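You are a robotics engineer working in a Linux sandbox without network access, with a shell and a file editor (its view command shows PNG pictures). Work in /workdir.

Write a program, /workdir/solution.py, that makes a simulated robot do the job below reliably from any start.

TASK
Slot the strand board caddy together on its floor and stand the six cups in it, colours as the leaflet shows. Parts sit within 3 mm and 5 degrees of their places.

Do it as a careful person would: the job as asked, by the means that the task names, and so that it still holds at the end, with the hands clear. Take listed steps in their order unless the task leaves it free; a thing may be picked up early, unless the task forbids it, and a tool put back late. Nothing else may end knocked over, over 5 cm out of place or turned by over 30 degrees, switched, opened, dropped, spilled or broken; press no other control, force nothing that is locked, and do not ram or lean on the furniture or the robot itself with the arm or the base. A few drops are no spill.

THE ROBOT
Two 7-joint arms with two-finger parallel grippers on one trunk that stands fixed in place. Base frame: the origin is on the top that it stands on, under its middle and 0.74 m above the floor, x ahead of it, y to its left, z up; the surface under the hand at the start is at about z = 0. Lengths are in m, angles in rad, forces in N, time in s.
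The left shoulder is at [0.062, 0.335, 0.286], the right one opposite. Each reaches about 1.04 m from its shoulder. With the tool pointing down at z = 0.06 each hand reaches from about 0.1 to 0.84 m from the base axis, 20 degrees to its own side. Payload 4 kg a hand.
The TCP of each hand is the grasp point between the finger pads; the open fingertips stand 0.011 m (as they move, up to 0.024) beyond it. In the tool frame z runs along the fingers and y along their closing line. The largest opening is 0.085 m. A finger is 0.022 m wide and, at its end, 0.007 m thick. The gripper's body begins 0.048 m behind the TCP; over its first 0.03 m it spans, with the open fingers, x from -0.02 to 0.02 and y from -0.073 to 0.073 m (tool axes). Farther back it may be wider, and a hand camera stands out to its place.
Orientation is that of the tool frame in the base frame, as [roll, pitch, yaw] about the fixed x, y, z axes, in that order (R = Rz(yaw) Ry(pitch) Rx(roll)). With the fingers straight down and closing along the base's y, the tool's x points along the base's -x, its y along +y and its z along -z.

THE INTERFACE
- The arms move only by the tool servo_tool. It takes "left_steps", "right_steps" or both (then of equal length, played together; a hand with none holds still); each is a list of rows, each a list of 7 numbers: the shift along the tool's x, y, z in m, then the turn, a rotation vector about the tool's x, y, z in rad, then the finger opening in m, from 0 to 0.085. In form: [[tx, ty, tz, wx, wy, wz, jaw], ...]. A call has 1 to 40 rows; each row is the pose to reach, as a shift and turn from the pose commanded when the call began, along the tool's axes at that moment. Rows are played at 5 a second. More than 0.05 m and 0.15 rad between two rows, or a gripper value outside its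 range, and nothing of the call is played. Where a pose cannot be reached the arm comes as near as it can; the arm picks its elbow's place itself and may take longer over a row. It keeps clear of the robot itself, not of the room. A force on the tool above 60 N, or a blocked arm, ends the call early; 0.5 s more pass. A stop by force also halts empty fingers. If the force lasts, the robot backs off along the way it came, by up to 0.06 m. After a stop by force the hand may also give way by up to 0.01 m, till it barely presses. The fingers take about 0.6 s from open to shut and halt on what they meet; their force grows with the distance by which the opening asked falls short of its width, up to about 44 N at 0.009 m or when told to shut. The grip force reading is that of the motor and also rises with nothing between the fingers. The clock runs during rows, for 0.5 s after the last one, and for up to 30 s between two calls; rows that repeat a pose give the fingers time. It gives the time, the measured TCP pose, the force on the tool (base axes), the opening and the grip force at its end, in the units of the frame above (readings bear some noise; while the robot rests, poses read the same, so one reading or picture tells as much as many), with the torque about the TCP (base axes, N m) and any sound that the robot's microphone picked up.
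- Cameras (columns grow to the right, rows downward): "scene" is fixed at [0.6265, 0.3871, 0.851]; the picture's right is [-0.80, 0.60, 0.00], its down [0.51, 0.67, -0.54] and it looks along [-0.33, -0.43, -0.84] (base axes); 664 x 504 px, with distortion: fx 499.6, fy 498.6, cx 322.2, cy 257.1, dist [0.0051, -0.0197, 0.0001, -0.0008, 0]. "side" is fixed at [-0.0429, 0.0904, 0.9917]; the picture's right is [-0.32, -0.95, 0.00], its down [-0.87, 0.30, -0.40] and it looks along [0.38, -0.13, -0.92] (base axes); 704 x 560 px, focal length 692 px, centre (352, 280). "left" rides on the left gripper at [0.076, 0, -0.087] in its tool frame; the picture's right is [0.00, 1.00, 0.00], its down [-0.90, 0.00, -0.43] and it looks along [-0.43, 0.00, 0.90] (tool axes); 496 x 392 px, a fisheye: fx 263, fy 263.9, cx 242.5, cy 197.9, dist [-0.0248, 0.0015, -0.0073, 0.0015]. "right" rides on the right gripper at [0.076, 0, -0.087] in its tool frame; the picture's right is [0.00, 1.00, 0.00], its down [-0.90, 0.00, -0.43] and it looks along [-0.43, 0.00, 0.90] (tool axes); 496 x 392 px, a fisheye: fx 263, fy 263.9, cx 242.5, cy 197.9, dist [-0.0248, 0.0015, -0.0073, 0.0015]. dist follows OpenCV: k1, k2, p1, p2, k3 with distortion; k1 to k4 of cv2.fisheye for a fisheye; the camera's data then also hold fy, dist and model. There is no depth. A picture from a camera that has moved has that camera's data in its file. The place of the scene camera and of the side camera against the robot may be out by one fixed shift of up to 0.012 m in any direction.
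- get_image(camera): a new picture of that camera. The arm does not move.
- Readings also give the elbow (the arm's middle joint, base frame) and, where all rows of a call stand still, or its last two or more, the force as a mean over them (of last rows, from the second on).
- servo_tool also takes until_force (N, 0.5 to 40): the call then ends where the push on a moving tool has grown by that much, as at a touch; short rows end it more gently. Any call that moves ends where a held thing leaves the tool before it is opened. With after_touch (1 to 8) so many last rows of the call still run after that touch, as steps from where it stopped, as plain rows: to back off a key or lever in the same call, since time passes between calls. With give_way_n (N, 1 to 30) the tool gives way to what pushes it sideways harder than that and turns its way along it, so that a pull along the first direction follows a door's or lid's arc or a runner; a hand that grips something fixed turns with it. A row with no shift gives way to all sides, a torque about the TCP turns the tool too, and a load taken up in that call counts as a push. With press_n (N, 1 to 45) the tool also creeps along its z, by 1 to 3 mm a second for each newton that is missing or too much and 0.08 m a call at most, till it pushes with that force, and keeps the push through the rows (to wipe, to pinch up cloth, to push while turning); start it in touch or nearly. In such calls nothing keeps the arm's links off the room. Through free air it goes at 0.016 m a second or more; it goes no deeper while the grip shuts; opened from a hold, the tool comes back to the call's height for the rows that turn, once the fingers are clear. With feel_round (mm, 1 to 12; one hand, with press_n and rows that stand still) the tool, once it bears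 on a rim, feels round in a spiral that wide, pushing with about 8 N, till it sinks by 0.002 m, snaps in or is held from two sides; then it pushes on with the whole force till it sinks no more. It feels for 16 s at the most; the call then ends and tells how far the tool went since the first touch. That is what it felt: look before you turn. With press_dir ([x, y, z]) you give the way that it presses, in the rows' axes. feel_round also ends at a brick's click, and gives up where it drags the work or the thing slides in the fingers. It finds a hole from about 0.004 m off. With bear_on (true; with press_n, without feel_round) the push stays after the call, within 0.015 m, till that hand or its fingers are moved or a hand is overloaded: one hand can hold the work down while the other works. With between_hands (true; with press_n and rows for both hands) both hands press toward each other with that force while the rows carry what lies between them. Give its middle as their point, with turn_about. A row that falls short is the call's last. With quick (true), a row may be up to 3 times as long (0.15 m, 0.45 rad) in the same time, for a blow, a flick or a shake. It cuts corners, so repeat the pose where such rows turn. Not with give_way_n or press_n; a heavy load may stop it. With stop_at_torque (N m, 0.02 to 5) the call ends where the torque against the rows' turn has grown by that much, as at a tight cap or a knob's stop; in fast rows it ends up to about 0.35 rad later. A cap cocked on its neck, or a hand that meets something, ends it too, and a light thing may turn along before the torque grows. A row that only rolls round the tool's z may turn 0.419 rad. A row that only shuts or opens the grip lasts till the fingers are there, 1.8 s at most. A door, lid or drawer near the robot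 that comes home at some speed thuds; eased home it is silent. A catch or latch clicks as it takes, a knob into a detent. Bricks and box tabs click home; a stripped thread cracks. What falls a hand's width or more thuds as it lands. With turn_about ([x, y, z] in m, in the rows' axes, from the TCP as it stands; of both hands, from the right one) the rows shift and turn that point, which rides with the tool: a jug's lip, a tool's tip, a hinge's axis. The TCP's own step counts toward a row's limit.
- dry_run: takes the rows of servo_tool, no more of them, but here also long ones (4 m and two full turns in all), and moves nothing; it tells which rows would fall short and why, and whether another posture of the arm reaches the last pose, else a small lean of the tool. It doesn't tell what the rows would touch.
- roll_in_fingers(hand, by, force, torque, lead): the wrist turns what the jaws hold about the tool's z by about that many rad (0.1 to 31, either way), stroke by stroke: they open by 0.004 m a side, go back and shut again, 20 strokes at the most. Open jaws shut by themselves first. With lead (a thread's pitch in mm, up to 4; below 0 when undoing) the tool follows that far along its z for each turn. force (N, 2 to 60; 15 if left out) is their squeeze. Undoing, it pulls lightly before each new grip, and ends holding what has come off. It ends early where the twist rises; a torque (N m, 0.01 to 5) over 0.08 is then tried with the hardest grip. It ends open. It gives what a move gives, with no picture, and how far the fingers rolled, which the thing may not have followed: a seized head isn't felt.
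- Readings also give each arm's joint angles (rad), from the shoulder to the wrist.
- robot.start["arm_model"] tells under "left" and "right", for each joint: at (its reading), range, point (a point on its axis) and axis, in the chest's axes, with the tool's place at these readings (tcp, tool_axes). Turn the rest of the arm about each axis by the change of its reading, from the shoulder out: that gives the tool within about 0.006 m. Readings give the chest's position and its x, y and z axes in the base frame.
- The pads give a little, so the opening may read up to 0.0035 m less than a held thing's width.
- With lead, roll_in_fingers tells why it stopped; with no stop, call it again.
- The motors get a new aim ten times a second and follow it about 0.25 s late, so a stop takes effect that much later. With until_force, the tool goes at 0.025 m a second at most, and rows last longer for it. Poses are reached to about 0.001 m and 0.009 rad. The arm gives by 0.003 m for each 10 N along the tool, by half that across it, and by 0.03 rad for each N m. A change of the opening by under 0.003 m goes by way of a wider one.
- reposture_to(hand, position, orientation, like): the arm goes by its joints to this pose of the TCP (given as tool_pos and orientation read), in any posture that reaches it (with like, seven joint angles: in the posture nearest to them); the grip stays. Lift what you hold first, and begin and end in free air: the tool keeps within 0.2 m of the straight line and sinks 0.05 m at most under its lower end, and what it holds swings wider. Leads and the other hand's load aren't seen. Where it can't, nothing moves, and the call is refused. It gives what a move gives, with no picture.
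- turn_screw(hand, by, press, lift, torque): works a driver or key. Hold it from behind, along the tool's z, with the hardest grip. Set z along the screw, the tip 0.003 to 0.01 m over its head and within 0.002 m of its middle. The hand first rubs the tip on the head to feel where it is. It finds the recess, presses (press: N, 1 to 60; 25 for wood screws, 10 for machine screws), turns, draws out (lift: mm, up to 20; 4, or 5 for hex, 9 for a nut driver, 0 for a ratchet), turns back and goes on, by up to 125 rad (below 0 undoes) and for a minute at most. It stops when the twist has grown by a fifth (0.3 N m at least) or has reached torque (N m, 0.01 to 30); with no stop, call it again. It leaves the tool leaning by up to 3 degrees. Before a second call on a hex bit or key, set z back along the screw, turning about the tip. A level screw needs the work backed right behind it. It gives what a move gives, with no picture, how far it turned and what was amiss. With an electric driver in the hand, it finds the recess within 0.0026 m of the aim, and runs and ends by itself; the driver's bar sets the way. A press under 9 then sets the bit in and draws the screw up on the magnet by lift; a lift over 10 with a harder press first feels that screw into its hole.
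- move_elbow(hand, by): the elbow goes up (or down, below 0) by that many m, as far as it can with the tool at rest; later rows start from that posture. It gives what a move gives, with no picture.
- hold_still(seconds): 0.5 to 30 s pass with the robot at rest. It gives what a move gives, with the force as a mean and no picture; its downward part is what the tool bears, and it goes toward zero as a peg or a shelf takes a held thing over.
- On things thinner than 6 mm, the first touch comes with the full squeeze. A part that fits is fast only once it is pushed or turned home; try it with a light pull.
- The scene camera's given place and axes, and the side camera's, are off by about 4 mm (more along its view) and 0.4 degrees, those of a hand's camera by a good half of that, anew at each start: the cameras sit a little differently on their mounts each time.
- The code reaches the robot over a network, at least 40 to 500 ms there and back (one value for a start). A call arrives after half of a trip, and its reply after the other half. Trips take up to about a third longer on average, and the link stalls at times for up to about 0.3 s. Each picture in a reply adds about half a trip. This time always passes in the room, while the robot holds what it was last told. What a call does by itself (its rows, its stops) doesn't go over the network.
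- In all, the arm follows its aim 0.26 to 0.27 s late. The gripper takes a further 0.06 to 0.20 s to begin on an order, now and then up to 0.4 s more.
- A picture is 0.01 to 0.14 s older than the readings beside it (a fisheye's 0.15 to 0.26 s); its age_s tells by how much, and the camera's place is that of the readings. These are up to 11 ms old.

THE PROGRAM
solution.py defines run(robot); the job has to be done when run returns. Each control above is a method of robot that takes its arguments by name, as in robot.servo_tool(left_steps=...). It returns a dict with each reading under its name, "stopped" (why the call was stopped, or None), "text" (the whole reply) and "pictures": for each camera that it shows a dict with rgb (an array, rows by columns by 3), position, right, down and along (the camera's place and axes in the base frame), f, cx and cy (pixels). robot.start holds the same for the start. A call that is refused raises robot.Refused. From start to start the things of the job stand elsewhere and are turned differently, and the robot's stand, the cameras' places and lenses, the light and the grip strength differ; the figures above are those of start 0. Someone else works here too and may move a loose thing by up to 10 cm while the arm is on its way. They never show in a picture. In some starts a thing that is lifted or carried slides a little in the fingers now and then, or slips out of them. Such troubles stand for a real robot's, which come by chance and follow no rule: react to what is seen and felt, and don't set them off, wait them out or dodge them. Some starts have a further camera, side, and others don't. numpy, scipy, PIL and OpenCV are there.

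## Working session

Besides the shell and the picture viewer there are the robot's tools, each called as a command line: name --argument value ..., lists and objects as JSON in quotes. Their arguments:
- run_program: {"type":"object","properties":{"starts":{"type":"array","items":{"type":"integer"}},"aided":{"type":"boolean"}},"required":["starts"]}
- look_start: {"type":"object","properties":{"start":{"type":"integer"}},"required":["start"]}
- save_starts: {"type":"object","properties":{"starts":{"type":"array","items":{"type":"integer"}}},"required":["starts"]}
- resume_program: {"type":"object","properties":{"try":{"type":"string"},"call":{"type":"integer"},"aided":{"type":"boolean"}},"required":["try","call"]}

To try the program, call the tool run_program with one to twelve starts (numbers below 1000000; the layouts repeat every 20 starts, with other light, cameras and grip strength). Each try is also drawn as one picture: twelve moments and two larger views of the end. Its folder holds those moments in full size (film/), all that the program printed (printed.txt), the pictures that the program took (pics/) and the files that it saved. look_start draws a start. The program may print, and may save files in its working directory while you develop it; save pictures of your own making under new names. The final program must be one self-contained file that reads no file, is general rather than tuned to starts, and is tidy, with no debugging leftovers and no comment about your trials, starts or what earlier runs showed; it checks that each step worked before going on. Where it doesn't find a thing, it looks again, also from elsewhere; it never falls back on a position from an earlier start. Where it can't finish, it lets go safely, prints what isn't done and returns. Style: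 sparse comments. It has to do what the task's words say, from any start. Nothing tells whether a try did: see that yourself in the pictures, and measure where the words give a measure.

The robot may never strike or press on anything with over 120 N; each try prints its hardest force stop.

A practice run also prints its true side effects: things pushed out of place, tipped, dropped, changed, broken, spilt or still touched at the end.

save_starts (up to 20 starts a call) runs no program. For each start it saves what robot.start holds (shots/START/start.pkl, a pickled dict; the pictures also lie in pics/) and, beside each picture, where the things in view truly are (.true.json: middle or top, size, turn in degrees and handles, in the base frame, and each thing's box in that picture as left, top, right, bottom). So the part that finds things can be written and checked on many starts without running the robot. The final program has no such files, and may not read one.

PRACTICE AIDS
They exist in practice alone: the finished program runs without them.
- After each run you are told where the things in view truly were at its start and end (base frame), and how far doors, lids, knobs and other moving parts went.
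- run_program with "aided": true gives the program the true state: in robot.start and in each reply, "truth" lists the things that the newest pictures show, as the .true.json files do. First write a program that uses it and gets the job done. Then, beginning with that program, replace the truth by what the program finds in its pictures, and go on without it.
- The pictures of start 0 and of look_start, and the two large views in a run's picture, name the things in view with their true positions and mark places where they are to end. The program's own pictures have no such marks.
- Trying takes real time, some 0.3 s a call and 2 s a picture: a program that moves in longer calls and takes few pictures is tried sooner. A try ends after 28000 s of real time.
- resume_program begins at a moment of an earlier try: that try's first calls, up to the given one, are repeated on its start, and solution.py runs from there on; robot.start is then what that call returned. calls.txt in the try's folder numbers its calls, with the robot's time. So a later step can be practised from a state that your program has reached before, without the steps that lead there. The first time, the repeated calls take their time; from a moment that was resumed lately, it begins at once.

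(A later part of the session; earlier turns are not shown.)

```bash
cd /workdir && cat show_truth.py && python show_truth.py 2>&1 | head -150; ls v | head -80; ls runs/*
```

```text
import json,glob,pickle
for s in range(20):
    d=pickle.load(open(f'shots/{s}/start.pkl','rb'))
    print('==',s,d['left_tool_pos'],d['left_orientation'],d['right_tool_pos'],d['right_orientation'],d['chest position'],list(d['pictures']))
    print('  scene',d['pictures']['scene']['position'],d['pictures']['scene']['f'],d['pictures']['scene']['rgb'].shape,'hand',d['pictures']['left']['f'],d['pictures']['left']['rgb'].shape,d['pictures']['left'].get('model'), 'side', d['pictures']['side']['position'])
    seen={}
    for f in glob.glob(f'shots/{s}/pics/*.true.json'):
        for t in json.load(open(f))['things']:
            seen[(t['name'],tuple(t['centre']))]=t
    for k,t in sorted(seen.items()):
        if 'cup' in k[0]: continue
        if s>3 and ('cross' in k[0] or 'sleeve' in k[0]): continue
        print('    ',t['name'],t['centre'],t['size'],t['yaw'])
    print('    cups',[(k[0][0],k[1][:2]) for k in seen if 'cup' in k[0]])
== 0 [0.366, 0.0874, 0.3444] [-3.141, 0.0, 3.141] [0.4962, -0.321, 0.2608] [-3.142, 0.0, -3.141] [-0.0, -0.0001, 0.2857] ['scene', 'right', 'left', 'side']
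  scene [0.6265 0.3871 0.851 ] 499.6 (504, 664, 3) hand 263.0 (392, 496, 3) fisheye side [-0.0429  0.0904  0.9917]
     caddy floor [0.215, -0.099, 0.006] [0.234, 0.17, 0.012] -10.0
     caddy side [0.305, 0.167, 0.034] [0.226, 0.009, 0.055] -87.0
     caddy side [0.412, 0.173, 0.034] [0.226, 0.009, 0.055] -87.0
     cross board [0.341, 0.169, 0.028] [0.163, 0.009, 0.044] -87.0
     cross board [0.377, 0.171, 0.028] [0.163, 0.009, 0.044] -87.0
     cross board [0.448, 0.174, 0.028] [0.163, 0.009, 0.044] -87.0
     cross board [0.484, 0.176, 0.028] [0.163, 0.009, 0.044] -87.0
     handle board [0.52, 0.178, 0.066] [0.226, 0.009, 0.12] -87.0
     spacer sleeve [0.33, -0.465, 0.011] [0.018, 0.018, 0.022] -90.0
     spacer sleeve [0.385, -0.465, 0.011] [0.018, 0.018, 0.022] -90.0
    cups [('r', (0.45, -0.012)), ('r', (0.352, -0.28)), ('y', (0.523, -0.374)), ('y', (0.297, -0.401)), ('b', (0.502, -0.25)), ('b', (0.413, -0.142))]
== 1 [0.4252, 0.1746, 0.2709] [-3.142, 0.0, 3.141] [0.4243, -0.1771, 0.3327] [3.14, 0.002, 3.14] [0.0, 0.0, 0.2858] ['scene', 'right', 'left', 'side']
  scene [ 0.2317 -0.779   0.7319] 541.1 (504, 664, 3) hand 263.0 (392, 496, 3) fisheye side [-0.005   0.1111  1.065 ]
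     caddy floor [0.375, -0.048, 0.006] [0.234, 0.17, 0.012] 79.0
     caddy leaflet [0.61, -0.074, 0.133] [0.42, 0.193, 0.265] -91.0
     caddy side [0.249, 0.245, 0.034] [0.226, 0.009, 0.055] -94.0
     caddy side [0.357, 0.238, 0.034] [0.226, 0.009, 0.055] -94.0
     cross board [0.285, 0.243, 0.028] [0.163, 0.009, 0.044] -94.0
     cross board [0.321, 0.24, 0.028] [0.163, 0.009, 0.044] -94.0
     cross board [0.393, 0.235, 0.028] [0.163, 0.009, 0.044] -94.0
     cross board [0.429, 0.233, 0.028] [0.163, 0.009, 0.044] -94.0
     handle board [0.465, 0.23, 0.066] [0.226, 0.009, 0.12] -94.0
     slotted board holder [0.357, 0.238, 0.011] [0.244, 0.252, 0.022] -94.0
    cups [('r', (0.437, -0.41)), ('r', (0.127, -0.116)), ('y', (0.301, -0.227)), ('y', (0.251, -0.356)), ('b', (0.44, -0.292)), ('b', (0.136, -0.248))]
== 2 [0.5352, 0.0934, 0.2897] [3.141, 0.0, -3.141] [0.4775, -0.3299, 0.3069] [-3.142, 0.002, -3.141] [0.0, -0.0, 0.2858] ['scene', 'right', 'left', 'side']
  scene [ 0.287  -1.1826  0.8525] 694.4 (504, 664, 3) hand 263.0 (392, 496, 3) fisheye side [0.0379 0.1037 1.0194]
     caddy floor [0.315, -0.15, 0.006] [0.234, 0.17, 0.012] -90.0
     caddy leaflet [0.598, -0.088, 0.133] [0.42, 0.193, 0.265] -92.0
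     caddy side [0.159, 0.162, 0.034] [0.226, 0.009, 0.055] -87.0
     caddy side [0.267, 0.168, 0.034] [0.226, 0.009, 0.055] -87.0
     cross board [0.195, 0.164, 0.028] [0.163, 0.009, 0.044] -87.0
     cross board [0.231, 0.166, 0.028] [0.163, 0.009, 0.044] -87.0
     cross board [0.303, 0.171, 0.028] [0.163, 0.009, 0.044] -87.0
     cross board [0.339, 0.173, 0.028] [0.163, 0.009, 0.044] -87.0
     handle board [0.375, 0.175, 0.066] [0.226, 0.009, 0.12] -87.0
     slotted board holder [0.267, 0.168, 0.011] [0.244, 0.252, 0.022] -87.0
    cups [('r', (0.171, -0.203)), ('r', (0.254, -0.382)), ('y', (0.405, -0.523)), ('y', (0.268, -0.463)), ('b', (0.444, -0.218)), ('b', (0.457, -0.37))]
== 3 [0.543, 0.0161, 0.2966] [-3.141, 0.0, -3.14] [0.371, -0.5055, 0.324] [-3.141, 0.0, 3.142] [0.0, 0.0001, 0.2858] ['scene', 'right', 'left', 'side']
  scene [-0.1413  0.2985  0.7992] 503.5 (504, 664, 3) hand 263.0 (392, 496, 3) fisheye side [ 0.1653 -0.1824  1.0464]
     caddy floor [0.415, -0.224, 0.006] [0.234, 0.17, 0.012] -17.0
     caddy side [0.148, 0.127, 0.034] [0.226, 0.009, 0.055] -106.0
     caddy side [0.252, 0.098, 0.034] [0.226, 0.009, 0.055] -106.0
     cross board [0.183, 0.117, 0.028] [0.163, 0.009, 0.044] -106.0
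     cross board [0.217, 0.107, 0.028] [0.163, 0.009, 0.044] -106.0
     cross board [0.286, 0.088, 0.028] [0.163, 0.009, 0.044] -106.0
     cross board [0.321, 0.078, 0.028] [0.163, 0.009, 0.044] -106.0
     handle board [0.356, 0.068, 0.066] [0.226, 0.009, 0.12] -106.0
     spacer sleeve [0.33, -0.615, 0.011] [0.018, 0.018, 0.022] -90.0
     spacer sleeve [0.385, -0.615, 0.011] [0.018, 0.018, 0.022] -90.0
    cups [('r', (0.209, -0.11)), ('r', (0.231, -0.394)), ('y', (0.352, -0.422)), ('y', (0.285, -0.517)), ('b', (0.467, -0.387)), ('b', (0.376, -0.538))]
== 4 [0.4564, 0.0561, 0.2589] [-3.141, 0.0, -3.141] [0.3547, -0.2925, 0.3376] [3.141, 0.0, 3.142] [-0.0001, 0.0, 0.2859] ['scene', 'right', 'left', 'side']
  scene [-0.3531 -0.9627  0.8302] 694.4 (504, 664, 3) hand 263.0 (392, 496, 3) fisheye side [0.1292 0.0819 1.0171]
     caddy floor [0.339, -0.183, 0.006] [0.234, 0.17, 0.012] -103.0
     caddy leaflet [0.67, -0.192, 0.133] [0.42, 0.193, 0.265] -91.0
     caddy side [0.244, 0.091, 0.034] [0.226, 0.009, 0.055] -73.0
     caddy side [0.347, 0.123, 0.034] [0.226, 0.009, 0.055] -73.0
     handle board [0.45, 0.156, 0.066] [0.226, 0.009, 0.12] -73.0
     slotted board holder [0.347, 0.123, 0.011] [0.244, 0.252, 0.022] -73.0
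    cups [('r', (0.288, -0.53)), ('r', (0.581, -0.464)), ('y', (0.093, -0.188)), ('y', (0.161, -0.392)), ('b', (0.48, -0.375)), ('b', (0.323, -0.429))]
== 5 [0.4159, 0.1961, 0.309] [-3.141, 0.0, 3.142] [0.424, -0.178, 0.3176] [3.14, 0.002, 3.14] [-0.0, -0.0001, 0.2858] ['scene', 'right', 'left', 'side']
  scene [ 0.247  -0.7319  0.6431] 596.0 (504, 664, 3) hand 263.0 (392, 496, 3) fisheye side [ 0.0643 -0.0208  1.0541]
     caddy floor [0.338, 0.013, 0.006] [0.234, 0.17, 0.012] -95.0
     caddy leaflet [0.625, -0.003, 0.133] [0.42, 0.193, 0.265] -82.0
     caddy side [0.206, 0.332, 0.034] [0.226, 0.009, 0.055] -103.0
     caddy side [0.311, 0.307, 0.034] [0.226, 0.009, 0.055] -103.0
     handle board [0.416, 0.282, 0.066] [0.226, 0.009, 0.12] -103.0
     slotted board holder [0.311, 0.307, 0.011] [0.244, 0.252, 0.022] -103.0
    cups [('r', (0.157, -0.057)), ('r', (0.428, -0.327)), ('y', (0.538, -0.316)), ('y', (0.334, -0.267)), ('b', (0.437, -0.213)), ('b', (0.225, -0.218))]
== 6 [0.5415, 0.046, 0.3409] [3.142, 0.0, 3.142] [0.4948, -0.4609, 0.3353] [-3.141, 0.002, 3.142] [-0.0001, 0.0, 0.2858] ['scene', 'right', 'left', 'side']
  scene [ 0.2099 -0.9066  0.6043] 562.2 (504, 664, 3) hand 263.0 (392, 496, 3) fisheye side [-0.3487 -1.3974  1.0333]
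     caddy floor [0.203, -0.154, 0.006] [0.234, 0.17, 0.012] 100.0
     caddy leaflet [0.563, -0.11, 0.133] [0.42, 0.193, 0.265] -90.0
     caddy side [0.15, 0.16, 0.034] [0.226, 0.009, 0.055] -82.0
     caddy side [0.257, 0.175, 0.034] [0.226, 0.009, 0.055] -82.0
     handle board [0.364, 0.189, 0.066] [0.226, 0.009, 0.12] -82.0
    cups [('r', (0.302, -0.361)), ('r', (0.268, -0.497)), ('y', (0.177, -0.446)), ('y', (0.175, -0.34)), ('b', (0.374, -0.196)), ('b', (0.429, -0.496))]
== 7 [0.5433, 0.0028, 0.2876] [3.141, 0.0, -3.142] [0.4227, -0.4629, 0.3227] [3.141, 0.0, 3.141] [-0.0, -0.0002, 0.2859] ['scene', 'right', 'left', 'side']
  scene [-0.0333  0.2459  0.9172] 560.7 (504, 664, 3) hand 263.0 (392, 496, 3) fisheye side [ 0.2702 -0.4596  1.3992]
     caddy floor [0.327, -0.161, 0.006] [0.234, 0.17, 0.012] -20.0
     caddy leaflet [0.679, -0.19, 0.133] [0.42, 0.193, 0.265] -89.0
     caddy side [0.271, 0.106, 0.034] [0.226, 0.009, 0.055] -82.0
     caddy side [0.378, 0.122, 0.034] [0.226, 0.009, 0.055] -82.0
     handle board [0.485, 0.137, 0.066] [0.226, 0.009, 0.12] -82.0
     slotted board holder [0.378, 0.122, 0.011] [0.244, 0.252, 0.022] -82.0
    cups [('r', (0.196, -0.375)), ('r', (0.359, -0.428)), ('y', (0.413, -0.338)), ('y', (0.381, -0.525)), ('b', (0.515, -0.358)), ('b', (0.08, -0.49))]
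== 8 [0.4381, 0.1389, 0.2669] [3.141, 0.0, -3.141] [0.433, -0.1553, 0.2565] [-3.14, 0.002, 3.14] [0.0001, 0.0002, 0.2858] ['scene', 'right', 'left', 'side']
  scene [ 0.2989 -0.648   0.7479] 535.7 (504, 664, 3) hand 263.0 (392, 496, 3) fisheye side [ 0.0634 -0.057   1.0349]
     caddy floor [0.386, -0.038, 0.006] [0.234, 0.17, 0.012] 86.0
     caddy leaflet [0.636, 0.078, 0.133] [0.42, 0.193, 0.265] -87.0
     caddy side [0.241, 0.257, 0.034] [0.226, 0.009, 0.055] -69.0
     caddy side [0.342, 0.296, 0.034] [0.226, 0.009, 0.055] -69.0
     handle board [0.443, 0.334, 0.066] [0.226, 0.009, 0.12] -69.0
     slotted board holder [0.342, 0.296, 0.011] [0.244, 0.252, 0.022] -69.0
    cups [('r', (0.534, -0.29)), ('r', (0.401, -0.332)), ('y', (0.2, 0.014)), ('y', (0.053, -0.17)), ('b', (0.429, -0.239)), ('b', (0.096, -0.03))]
== 9 [0.4327, 0.156, 0.247] [-3.142, 0.0, -3.141] [0.4364, -0.1451, 0.3218] [-3.142, 0.0, 3.142] [-0.0, 0.0, 0.2857] ['scene', 'right', 'left', 'side']
  scene [-0.8486 -1.3348  1.4577] 694.4 (504, 664, 3) hand 263.0 (392, 496, 3) fisheye side [-0.0813  0.1374  0.9988]
     caddy floor [0.233, -0.027, 0.006] [0.234, 0.17, 0.012] -88.0
     caddy leaflet [0.568, 0.02, 0.133] [0.42, 0.193, 0.265] -92.0
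     caddy side [0.19, 0.288, 0.034] [0.226, 0.009, 0.055] -91.0
     caddy side [0.298, 0.287, 0.034] [0.226, 0.009, 0.055] -91.0
     handle board [0.406, 0.286, 0.066] [0.226, 0.009, 0.12] -91.0
     slotted board holder [0.298, 0.287, 0.011] [0.244, 0.252, 0.022] -91.0
    cups [('r', (0.041, -0.119)), ('r', (0.336, -0.216)), ('y', (0.394, -0.012)), ('y', (0.441, -0.389)), ('b', (0.491, -0.241)), ('b', (0.212, -0.247))]
== 10 [0.4397, 0.1347, 0.2675] [3.141, 0.0, 3.14] [0.4123, -0.2036, 0.3427] [3.141, 0.0, 3.141] [0.0, 0.0001, 0.2859] ['scene', 'right', 'left', 'side']
  scene [-0.0988  0.3301  0.8757] 612.8 (504, 664, 3) hand 263.0 (392, 496, 3) fisheye side [0.6365 0.2434 1.3552]
     caddy floor [0.341, -0.124, 0.006] [0.234, 0.17, 0.012] -100.0
     caddy leaflet [0.672, -0.035, 0.133] [0.42, 0.193, 0.265] -89.0
     caddy side [0.268, 0.234, 0.034] [0.226, 0.009, 0.055] -109.0
     caddy side [0.37, 0.199, 0.034] [0.226, 0.009, 0.055] -109.0
     handle board [0.472, 0.163, 0.066] [0.226, 0.009, 0.12] -109.0
     slotted board holder [0.37, 0.199, 0.011] [0.244, 0.252, 0.022] -109.0
    cups [('r', (0.096, -0.201)), ('r', (0.558, -0.308)), ('y', (0.449, -0.373)), ('y', (0.526, -0.469)), ('b', (0.509, -0.227)), ('b', (0.321, -0.324))]
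== 11 [0.4973, 0.2194, 0.2408] [3.141, 0.0, -3.141] [0.4315, -0.1586, 0.3201] [-3.142, 0.0, 3.141] [-0.0001, 0.0002, 0.2858] ['scene', 'right', 'left', 'side']
  scene [ 0.35   -1.0156  0.8378] 694.4 (504, 664, 3) hand 263.0 (392, 496, 3) fisheye side [0.1257 0.1513 1.0398]
     caddy floor [0.388, 0.0, 0.006] [0.234, 0.17, 0.012] 9.0
     caddy leaflet [0.657, 0.039, 0.133] [0.42, 0.193, 0.265] -87.0
     caddy side [0.195, 0.297, 0.034] [0.226, 0.009, 0.055] -100.0
     caddy side [0.301, 0.279, 0.034] [0.226, 0.009, 0.055] -100.0
     handle board [0.408, 0.26, 0.066] [0.226, 0.009, 0.12] -100.0
     slotted board holder [0.301, 0.279, 0.011] [0.244, 0.252, 0.022] -100.0
    cups [('r', (0.202, -0.08)), ('r', (0.287, -0.162)), ('y', (0.367, -0.319)), ('y', (0.405, -0.227)), ('b', (0.577, -0.291)), ('b', (0.257, -0.26))]
== 12 [0.5428, -0.0253, 0.294] [3.141, 0.0, 3.14] [0.4108, -0.6177, 0.3117] [3.141, 0.0, -3.142] [-0.0, 0.0, 0.2859] ['scene', 'right', 'left', 'side']
  scene [ 0.2662 -0.9404  0.7151] 558.2 (504, 664, 3) hand 263.0 (392, 496, 3) fisheye side [0.0368 0.0603 1.0563]
     caddy floor [0.157, -0.149, 0.006] [0.234, 0.17, 0.012] 178.0
     caddy leaflet [0.568, -0.115, 0.133] [0.42, 0.193, 0.265] -92.0
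     caddy side [0.148, 0.085, 0.034] [0.226, 0.009, 0.055] -75.0
     caddy side [0.252, 0.113, 0.034] [0.226, 0.009, 0.055] -75.0
     handle board [0.357, 0.141, 0.066] [0.226, 0.009, 0.12] -75.0
    cups [('r', (0.39, -0.15)), ('r', (0.411, -0.38)), ('y', (0.165, -0.344)), ('y', (0.38, -0.55)), ('b', (0.174, -0.447)), ('b', (0.275, -0.361))]
== 13 [0.4359, 0.1463, 0.3182] [3.142, 0.0, -3.141] [0.5252, -0.2383, 0.276] [3.141, 0.0, -3.142] [-0.0, 0.0, 0.2858] ['scene', 'right', 'left', 'side']
  scene [ 0.2891 -0.7656  0.6848] 555.1 (504, 664, 3) hand 263.0 (392, 496, 3) fisheye side [0.0562 0.1283 1.0395]
     caddy floor [0.374, -0.137, 0.006] [0.234, 0.17, 0.012] -94.0
     caddy leaflet [0.673, -0.082, 0.133] [0.42, 0.193, 0.265] -88.0
     caddy side [0.253, 0.17, 0.034] [0.226, 0.009, 0.055] -68.0
     caddy side [0.353, 0.21, 0.034] [0.226, 0.009, 0.055] -68.0
     handle board [0.453, 0.251, 0.066] [0.226, 0.009, 0.12] -68.0
     slotted board holder [0.353, 0.21, 0.011] [0.244, 0.252, 0.022] -68.0
    cups [('r', (0.226, -0.081)), ('r', (0.19, -0.311)), ('y', (0.518, -0.373)), ('y', (0.432, -0.352)), ('b', (0.511, -0.104)), ('b', (0.29, -0.349))]
== 14 [0.3866, 0.4317, 0.3385] [-3.141, 0.0, 3.141] [0.3753, 0.0266, 0.2549] [3.142, 0.0, 3.142] [-0.0001, 0.0001, 0.286] ['scene', 'right', 'left', 'side']
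  scene [-0.1261 -0.3648  0.6518] 676.7 (504, 664, 3) hand 263.0 (392, 496, 3) fisheye side [0.1297 0.2954 1.1019]
     caddy floor [0.418, 0.239, 0.006] [0.234, 0.17, 0.012] -177.0
     caddy side [0.152, 0.629, 0.034] [0.226, 0.009, 0.055] -117.0
     caddy side [0.248, 0.58, 0.034] [0.226, 0.009, 0.055] -117.0
     handle board [0.345, 0.532, 0.066] [0.226, 0.009, 0.12] -117.0
    cups [('r', (0.063, 0.123)), ('r', (0.209, 0.022)), ('y', (0.562, -0.028)), ('y', (0.471, 0.038)), ('b', (0.239, 0.107)), ('b', (0.211, 0.23))]
== 15 [0.4461, 0.1116, 0.2732] [3.142, 0.0, 3.14] [0.4806, -0.2544, 0.3174] [3.141, 0.002, 3.14] [0.0, -0.0001, 0.2859] ['scene', 'right', 'left', 'side']
  scene [ 0.4396 -0.7217  0.6629] 516.9 (504, 664, 3) hand 263.0 (392, 496, 3) fisheye side [ 0.01   -0.1846  0.977 ]
     caddy floor [0.354, -0.094, 0.006] [0.234, 0.17, 0.012] -91.0
a.png
b.png
scene_0.png
scene_1.png
scene_2.png
scene_3.png
side_0.png
side_1.png
side_2.png
side_3.png
runs/002_start1:
calls.txt
film
film.png
leaf0.pkl
pics
printed.txt
solution.py

runs/003_start1:
calls.txt
film
film.png
leaf0.pkl
leaf1.pkl
leaf2.pkl
leaf3.pkl
leaf4.pkl
leafl0.pkl
leafl1.pkl
leafl2.pkl
pics
printed.txt
rack0.pkl
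rack1.pkl
rack2.pkl
solution.py

runs/004_start7:
calls.txt
cross_above.pkl
cross_face0.pkl
cross_face1.pkl
cross_face2.pkl
cross_near.pkl
cross_open.pkl
cross_shut.pkl
cross_up.pkl
film
film.png
grip0.pkl
grip1.pkl
handle_above.pkl
handle_face0.pkl
handle_face1.pkl
handle_face2.pkl
handle_near.pkl
handle_open.pkl
handle_shut.pkl
handle_up.pkl
pics
printed.txt
side_above.pkl
side_face0.pkl
side_face1.pkl
side_face2.pkl
side_near.pkl
side_open.pkl
side_shut.pkl
side_up.pkl
solution.py

runs/005_start15:
calls.txt
cup0.pkl
film
film.png
floor0.pkl
floor1.pkl
floor2.pkl
gA20.pkl
gA54.pkl
gA85.pkl
gA9.pkl
gB.pkl
gC20.pkl
gC54.pkl
h0.pkl
h1.pkl
h2.pkl
handle_shut.pkl
pics
printed.txt
solution.py

runs/006_start15:
calls.txt
film
film.png
pics
printed.txt
solution.py
```

View /workdir/start0/pics/000_scene.png

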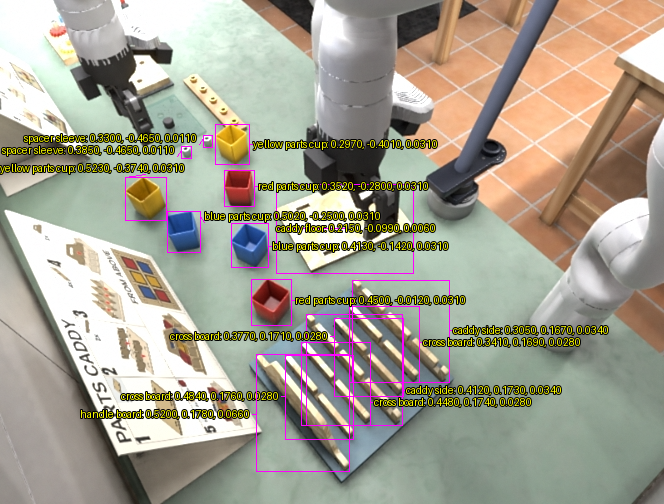

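View /workdir/start0/pics/000_side.png

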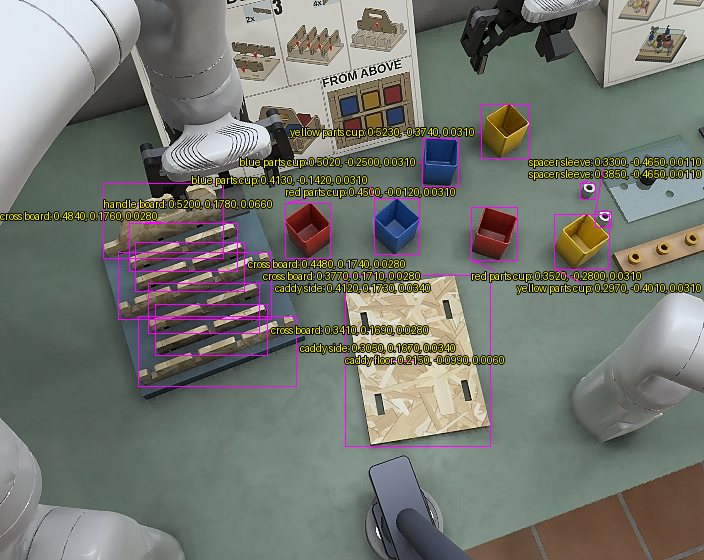

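```bash
cd /workdir && cat shots/1/pics/*scene.true.json | head -60; grep -n "" runs/006_start15/printed.txt | head -70; cat runs/006_start15/solution.py | tail -40
```

```text
{"time_s": 0.0, "things": [{"name": "caddy floor", "centre": [0.375, -0.048, 0.006], "size": [0.234, 0.17, 0.012], "yaw": 79.0, "tilt": 0, "foot_top_z": [0.0, 0.012], "box": [364, 217, 468, 322]}, {"name": "caddy side", "centre": [0.249, 0.245, 0.034], "size": [0.226, 0.009, 0.055], "yaw": -94.0, "tilt": 0, "foot_top_z": [0.006, 0.061], "box": [347, 127, 359, 198]}, {"name": "caddy side", "centre": [0.357, 0.238, 0.034], "size": [0.226, 0.009, 0.055], "yaw": -94.0, "tilt": 0, "foot_top_z": [0.006, 0.061], "box": [398, 130, 405, 201]}, {"name": "cross board", "centre": [0.285, 0.243, 0.028], "size": [0.163, 0.009, 0.044], "yaw": -94.0, "tilt": 0, "foot_top_z": [0.006, 0.05], "box": [365, 139, 373, 191]}, {"name": "cross board", "centre": [0.321, 0.24, 0.028], "size": [0.163, 0.009, 0.044], "yaw": -94.0, "tilt": 0, "foot_top_z": [0.006, 0.05], "box": [381, 140, 389, 192]}, {"name": "cross board", "centre": [0.393, 0.235, 0.028], "size": [0.163, 0.009, 0.044], "yaw": -94.0, "tilt": 0, "foot_top_z": [0.006, 0.05], "box": [414, 142, 421, 194]}, {"name": "cross board", "centre": [0.429, 0.233, 0.028], "size": [0.163, 0.009, 0.044], "yaw": -94.0, "tilt": 0, "foot_top_z": [0.006, 0.05], "box": [430, 143, 439, 195]}, {"name": "handle board", "centre": [0.465, 0.23, 0.066], "size": [0.226, 0.009, 0.12], "yaw": -94.0, "tilt": 0, "foot_top_z": [0.006, 0.126], "box": [445, 119, 462, 206]}, {"name": "red parts cup", "centre": [0.437, -0.41, 0.031], "size": [0.052, 0.052, 0.062], "yaw": 43.0, "tilt": 0, "foot_top_z": [0.0, 0.062], "box": [462, 404, 521, 471]}, {"name": "red parts cup", "centre": [0.127, -0.116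, 0.031], "size": [0.052, 0.052, 0.062], "yaw": 116.0, "tilt": 0, "foot_top_z": [0.0, 0.062], "box": [265, 252, 301, 300]}, {"name": "yellow parts cup", "centre": [0.301, -0.227, 0.031], "size": [0.052, 0.052, 0.062], "yaw": -161.0, "tilt": 0, "foot_top_z": [0.0, 0.062], "box": [365, 303, 406, 355]}, {"name": "yellow parts cup", "centre": [0.251, -0.356, 0.031], "size": [0.052, 0.052, 0.062], "yaw": 126.0, "tilt": 0, "foot_top_z": [0.0, 0.062], "box": [330, 367, 378, 428]}, {"name": "blue parts cup", "centre": [0.44, -0.292, 0.031], "size": [0.052, 0.052, 0.062], "yaw": 30.0, "tilt": 0, "foot_top_z": [0.0, 0.062], "box": [454, 337, 506, 394]}, {"name": "blue parts cup", "centre": [0.136, -0.248, 0.031], "size": [0.052, 0.052, 0.062], "yaw": -160.0, "tilt": 0, "foot_top_z": [0.0, 0.062], "box": [261, 309, 300, 363]}, {"name": "slotted board holder", "centre": [0.357, 0.238, 0.011], "size": [0.244, 0.252, 0.022], "yaw": -94.0, "tilt": 0, "foot_top_z": [0.0, 0.022], "box": [340, 138, 462, 216]}, {"name": "caddy leaflet", "centre": [0.61, -0.074, 0.133], "size": [0.42, 0.193, 0.265], "yaw": -91.0, "tilt": 0, "foot_top_z": [0.0, 0.265], "box": [479, 94, 667, 381]}]}1:mv l [0.4  0.15 0.3 ] e [0.  0.1 0. ] [ 0. -4.  4.]  3.5 q [ 0.26  0.21 -0.28  1.66  0.06  1.28  1.02] el [0.14 0.31 0.7 ]
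2:mv l [ 0.354 -0.03   0.1  ] e [-1.6  0.7  0.9] [ 2.  2. -5.]  5.9 q [ 0.7   0.63 -0.28  1.74  0.23  0.81  0.49] el [0.25 0.18 0.63]
3:[0. 0. 0. 0. 0. 0.] err [-0.3  0.1 -0.2] [0. 0. 0.] [0.698, 0.632, -0.283, 1.735, 0.229, 0.81, 0.489] [0.1, -0.2, 0.5] 6.8
4:[0. 0. 0. 0. 0. 0.] err [-0.3  0.1 -0.2] [0. 0. 0.] [0.698, 0.632, -0.283, 1.735, 0.229, 0.81, 0.489] [-0.3, -0.1, -0.4] 7.8
5:[0. 0. 0. 0. 0. 0.] err [-0.3  0.1 -0.2] [0. 0. 0.] [0.698, 0.632, -0.283, 1.735, 0.229, 0.81, 0.489] [-0.4, 0.8, -0.6] 8.8
6:[0. 0. 0. 0. 0. 0.] err [-0.3  0.1 -0.2] [0. 0. 0.] [0.698, 0.632, -0.283, 1.735, 0.229, 0.81, 0.489] [0.0, -0.1, 0.0] 11.7
7:[0.  0.3 0.  0.  0.  0. ] err [-0.3 -0.2 -0.2] [0. 0. 0.] [0.698, 0.632, -0.283, 1.735, 0.229, 0.81, 0.489] [0.4, 0.1, -0.7] 12.7
8:[0.  0.3 0.  0.  0.  0. ] err [-0.3 -0.3  0.9] [0. 0. 0.] [0.698, 0.634, -0.283, 1.735, 0.229, 0.808, 0.487] [0.2, -0.3, -0.3] 13.7
9:[0.  0.3 0.  0.  0.  0. ] err [0.  0.4 1.4] [0. 0. 0.] [0.7, 0.632, -0.283, 1.738, 0.229, 0.806, 0.485] [-0.2, 0.2, -0.2] 14.6
10:[0.  0.3 0.  0.  0.  0. ] err [ 0.  -0.   1.3] [0. 0. 0.] [0.7, 0.632, -0.283, 1.738, 0.229, 0.806, 0.485] [0.5, 0.1, -0.1] 15.6
11:[0.  0.3 0.  0.  0.  0. ] err [ 0.  -0.3  1.4] [0. 0. 0.] [0.7, 0.632, -0.283, 1.738, 0.229, 0.806, 0.485] [-0.7, 0.9, 0.2] 16.6
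12:[0.  0.3 0.  0.  0.  0. ] err [ 0.  -0.6  1.4] [0. 0. 0.] [0.7, 0.632, -0.283, 1.738, 0.229, 0.806, 0.485] [0.0, 0.1, 0.8] 17.5
13:[ 0.  -0.3  0.   0.   0.   0. ] err [ 1.1 -0.6  1.3] [0. 0. 0.] [0.702, 0.634, -0.283, 1.735, 0.229, 0.808, 0.485] [0.5, -0.8, 0.8] 18.5
14:[ 0.  -0.3  0.   0.   0.   0. ] err [ 1.  -0.   0.1] [0. 0. 0.] [0.7, 0.632, -0.283, 1.735, 0.229, 0.81, 0.485] [0.2, -0.5, -0.3] 19.5
15:[ 0.  -0.3  0.   0.   0.   0. ] err [1.  0.2 0.1] [0. 0. 0.] [0.7, 0.632, -0.283, 1.735, 0.229, 0.81, 0.485] [0.6, 0.3, -0.3] 20.5
16:[ 0.  -0.3  0.   0.   0.   0. ] err [ 0.6 -0.4  0.4] [0. 0. 0.] [0.698, 0.634, -0.283, 1.731, 0.229, 0.812, 0.487] [-0.4, -0.7, 0.1] 21.4
17:[ 0.  -0.3  0.   0.   0.   0. ] err [ 0.6 -0.1  0.3] [0. 0. 0.] [0.698, 0.634, -0.283, 1.733, 0.229, 0.812, 0.487] [0.6, -0.3, -0.7] 22.4
18:[ 0.  -0.3  0.   0.   0.   0. ] err [0.7 0.2 0.3] [0. 0. 0.] [0.698, 0.634, -0.283, 1.733, 0.229, 0.812, 0.487] [-0.6, 1.3, -0.8] 23.4
19:[0. 0. 0. 0. 0. 2.] err [0.6 0.3 0.3] [ 0.  0. -2.] [0.698, 0.634, -0.283, 1.733, 0.229, 0.812, 0.487] [-0.3, 0.7, -0.7] 24.4
20:[0. 0. 0. 0. 0. 2.] err [0.6 0.3 0.3] [ 0.  0. -4.] [0.698, 0.634, -0.283, 1.733, 0.229, 0.812, 0.487] [0.1, -0.2, 0.0] 25.3
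21:[0. 0. 0. 0. 0. 2.] err [0.6 0.2 0.3] [ 0.  0. -6.] [0.698, 0.634, -0.283, 1.733, 0.229, 0.812, 0.487] [0.7, 0.6, 0.8] 26.3
22:[0. 0. 0. 0. 0. 2.] err [0.6 0.2 0.3] [ 0. -0.  1.] [0.696, 0.634, -0.286, 1.731, 0.23, 0.812, 0.494] [-0.4, 0.1, 0.3] 27.3
23:[0. 0. 0. 0. 0. 2.] err [0.7 0.3 0.4] [ 0. -0. -1.] [0.698, 0.634, -0.286, 1.731, 0.23, 0.812, 0.494] [0.6, 1.1, 0.7] 28.2
24:[ 0.  0.  0.  0.  0. -2.] err [0.7 0.2 0.4] [ 0. -0.  1.] [0.698, 0.634, -0.286, 1.731, 0.23, 0.812, 0.494] [-0.8, -0.3, -0.2] 29.2
25:[ 0.  0.  0.  0.  0. -2.] err [0.7 0.3 0.4] [ 0. -0.  3.] [0.698, 0.634, -0.286, 1.731, 0.23, 0.812, 0.494] [-0.2, 0.7, -0.5] 30.2
26:[ 0.  0.  0.  0.  0. -2.] err [0.7 0.3 0.4] [ 0.  0. -4.] [0.7, 0.634, -0.283, 1.733, 0.229, 0.812, 0.487] [0.6, 0.2, -0.5] 31.2
27:[ 0.  0.  0.  0.  0. -2.] err [0.7 0.2 0.4] [ 0.  0. -2.] [0.698, 0.634, -0.283, 1.733, 0.229, 0.812, 0.487] [0.2, 0.9, 0.3] 32.1
28:[ 0.  0.  0.  0.  0. -2.] err [0.7 0.2 0.4] [0. 0. 0.] [0.698, 0.634, -0.283, 1.733, 0.229, 0.812, 0.487] [0.2, -0.1, -0.3] 33.1
29:[  0.   0. -20.   0.   0.   0.] err [ 0.3 -0.7  0.1] [0. 0. 0.] [0.688, 0.6, -0.295, 1.712, 0.216, 0.862, 0.499] [-0.5, -0.3, 0.2] 34.7
30:[ 0.  0. 20.  0.  0.  0.] err [-0.6 -0.4  0.4] [-2.  0. -0.] [0.695, 0.634, -0.284, 1.733, 0.23, 0.812, 0.489] [-0.3, -1.1, -0.3] 36.2
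31:[  0.   0. -20.   0.   0.   0.] err [-0.3 -0.2  0.7] [0. 0. 0.] [0.688, 0.602, -0.297, 1.714, 0.218, 0.862, 0.497] [-0.5, -0.4, 0.0] 37.8
32:[ 0.  0. 20.  0.  0.  0.] err [ 0.2 -0.9  1.4] [0. 0. 0.] [0.695, 0.637, -0.284, 1.731, 0.232, 0.81, 0.487] [0.7, 0.3, -0.5] 39.4
33:[  0.   0. -20.   0.   0.   0.] err [ 1.2 -0.9  0.7] [0. 0. 0.] [0.688, 0.604, -0.298, 1.709, 0.22, 0.866, 0.496] [-1.3, -0.1, -0.2] 42.5
34:[ 0.  0. 20.  0.  0.  0.] err [0.6 0.3 0.6] [0. 0. 0.] [0.71, 0.63, -0.265, 1.735, 0.213, 0.808, 0.499] [0.1, 0.1, -0.3] 45.7
35:[  0.   0. -20.   0.   0.   0.] err [ 0.4 -0.8  0.8] [0. 0. 0.] [0.702, 0.6, -0.276, 1.712, 0.202, 0.86, 0.511] [0.7, 0.4, -0.2] 48.9
36:[ 0.  0. 20.  0.  0.  0.] err [ 0.5 -0.9  0.7] [0. 0. 0.] [0.709, 0.634, -0.267, 1.731, 0.215, 0.808, 0.501] [-0.5, 0.7, 0.5] 52.1
37:[  0.   0. -20.   0.   0.   0.] err [-0.  -0.4  0.6] [0. 0. 0.] [0.7, 0.599, -0.278, 1.714, 0.204, 0.86, 0.51] [0.9, 0.2, -0.5] 56.8
38:[ 0.  0. 20.  0.  0.  0.] err [ 0.6 -0.2  1.4] [-2.  0. -0.] [0.707, 0.632, -0.269, 1.733, 0.216, 0.808, 0.499] [-0.3, 0.3, -0.4] 61.6
39:[  0.   0. -20.   0.   0.   0.] err [-0.1 -0.6  0.2] [0. 0. 0.] [0.698, 0.599, -0.279, 1.712, 0.206, 0.862, 0.51] [-0.2, 0.2, -0.6] 66.4
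40:[ 0.  0. 20.  0.  0.  0.] err [-0.  -0.2 -0. ] [0. 0. 0.] [0.705, 0.63, -0.271, 1.733, 0.218, 0.81, 0.497] [0.6, -0.1, -0.1] 71.2
41:[0. 0. 2. 0. 0. 0.] err [ 0.1 -0.4  0.6] [0. 0. 0.] [0.707, 0.635, -0.269, 1.735, 0.22, 0.805, 0.497] [0.6, -0.4, -0.5] 72.3
42:[0. 0. 2. 0. 0. 0.] err [ 0.2 -0.4  0.8] [0. 0. 0.] [0.707, 0.639, -0.269, 1.737, 0.222, 0.798, 0.496] [-0.6, 0.2, -0.4] 73.5
43:[0. 0. 2. 0. 0. 0.] err [ 0.5 -0.2  1.3] [0. 0. 0.] [0.709, 0.644, -0.267, 1.738, 0.223, 0.792, 0.494] [-0.2, 0.4, -0.8] 74.7
44:[0. 0. 2. 0. 0. 0.] err [-0.2  0.7  0.5] [0. 0. 0.] [0.71, 0.642, -0.267, 1.744, 0.223, 0.787, 0.492] [-0.8, 0.3, 0.1] 75.8
45:[0. 0. 2. 0. 0. 0.] err [0.2 0.4 0.8] [0. 0. 0.] [0.71, 0.648, -0.265, 1.744, 0.225, 0.782, 0.49] [-0.2, 0.3, 0.2] 77.0
46:[0. 0. 2. 0. 0. 0.] err [0.3 0.3 1.1] [-2.  0. -0.] [0.712, 0.653, -0.264, 1.745, 0.227, 0.777, 0.489] [-0.2, 1.4, 0.1] 78.2
47:[  0.   0. -20.   0.   0.   0.] err [ 0.2 -0.5  0.3] [0. 0. 0.] [0.702, 0.618, -0.276, 1.724, 0.215, 0.831, 0.501] [-0.2, -0.1, 0.1] 79.8
48:[ 0.  0. 20.  0.  0.  0.] err [ 0.8 -0.7  1. ] [-2.  0. -0.] [0.71, 0.654, -0.265, 1.742, 0.227, 0.78, 0.49] [0.3, -0.6, 0.0] 81.3
49:[  0.   0. -20.   0.   0.   0.] err [ 0.6 -0.2  0.5] [0. 0. 0.] [0.702, 0.62, -0.278, 1.724, 0.216, 0.831, 0.499] [0.4, 1.0, -0.7] 82.9
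50:[ 0.  0. 20.  0.  0.  0.] err [ 0.7 -0.5  0.7] [-2.  0. -0.] [0.709, 0.654, -0.267, 1.742, 0.229, 0.78, 0.489] [0.1, 0.5, 0.4] 84.5
        return r['pictures'][cam]
    def grip(b,h,jaw):
        b.jaw[h]=jaw
        b.last=b.r.servo_tool(**{h+'_steps':[[0,0,0,0,0,0,jaw]]*3})
        print('grip',b.last[h+'_opening'],b.last[h+'_grasp_force'],b.last[h+'_force'],b.last[h+'_tool_pos'])
    def cam_at(b,h,c,yaw,pitch,jaw=None):
        R=T(yaw,pitch); b.move(h,np.array(c)-R@np.array([0.076,0,-0.087]),R,jaw)

def run(robot):
    b = Bot(robot)
    b.move('left',[0.40,0.15,0.3],T(-90))
    b.move('left',[0.354,-0.03,0.10],T(-90))
    p0,R0=b.pose('left')
    cum=np.zeros(6)
    def go(d,n=1,hold=0,**kw):
        nonlocal cum
        d=np.array(d,float)/1000
        cum+=d
        b.last=robot.servo_tool(left_steps=[[*map(float,d*(i+1)/n),0.085] for i in range(n)]+[[*map(float,d),0.085]]*hold,**kw)
        p,R=b.pose('left')
        print(np.round(d*1000,1),'err',np.round((R0.T@(p-p0)-cum[:3])*1000,1),np.round((Rot.from_matrix(R0.T@R).as_rotvec()-cum[3:])*1000),b.last['left_joint angles'],b.last['left_force'],b.last['t'])
    for k in range(3): go([0]*6)
    go([0]*6,hold=10)
    for k in range(6): go([0,0.3,0,0,0,0])
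    for k in range(6): go([0,-0.3,0,0,0,0])
    for k in range(5): go([0,0,0,0,0,2])
    for k in range(5): go([0,0,0,0,0,-2])
    for k in range(2):
        go([0,0,-20,0,0,0],4)
        go([0,0,20,0,0,0],4)
    for k in range(2):
        go([0,0,-20,0,0,0],4,hold=8)
        go([0,0,20,0,0,0],4,hold=8)
    for k in range(2):
        go([0,0,-20,0,0,0],20)
        go([0,0,20,0,0,0],20)
    for k in range(6): go([0,0,2,0,0,0],2)
    for k in range(2):
        go([0,0,-20,0,0,0],4,until_force=5)
        go([0,0,20,0,0,0],4,until_force=5)
```

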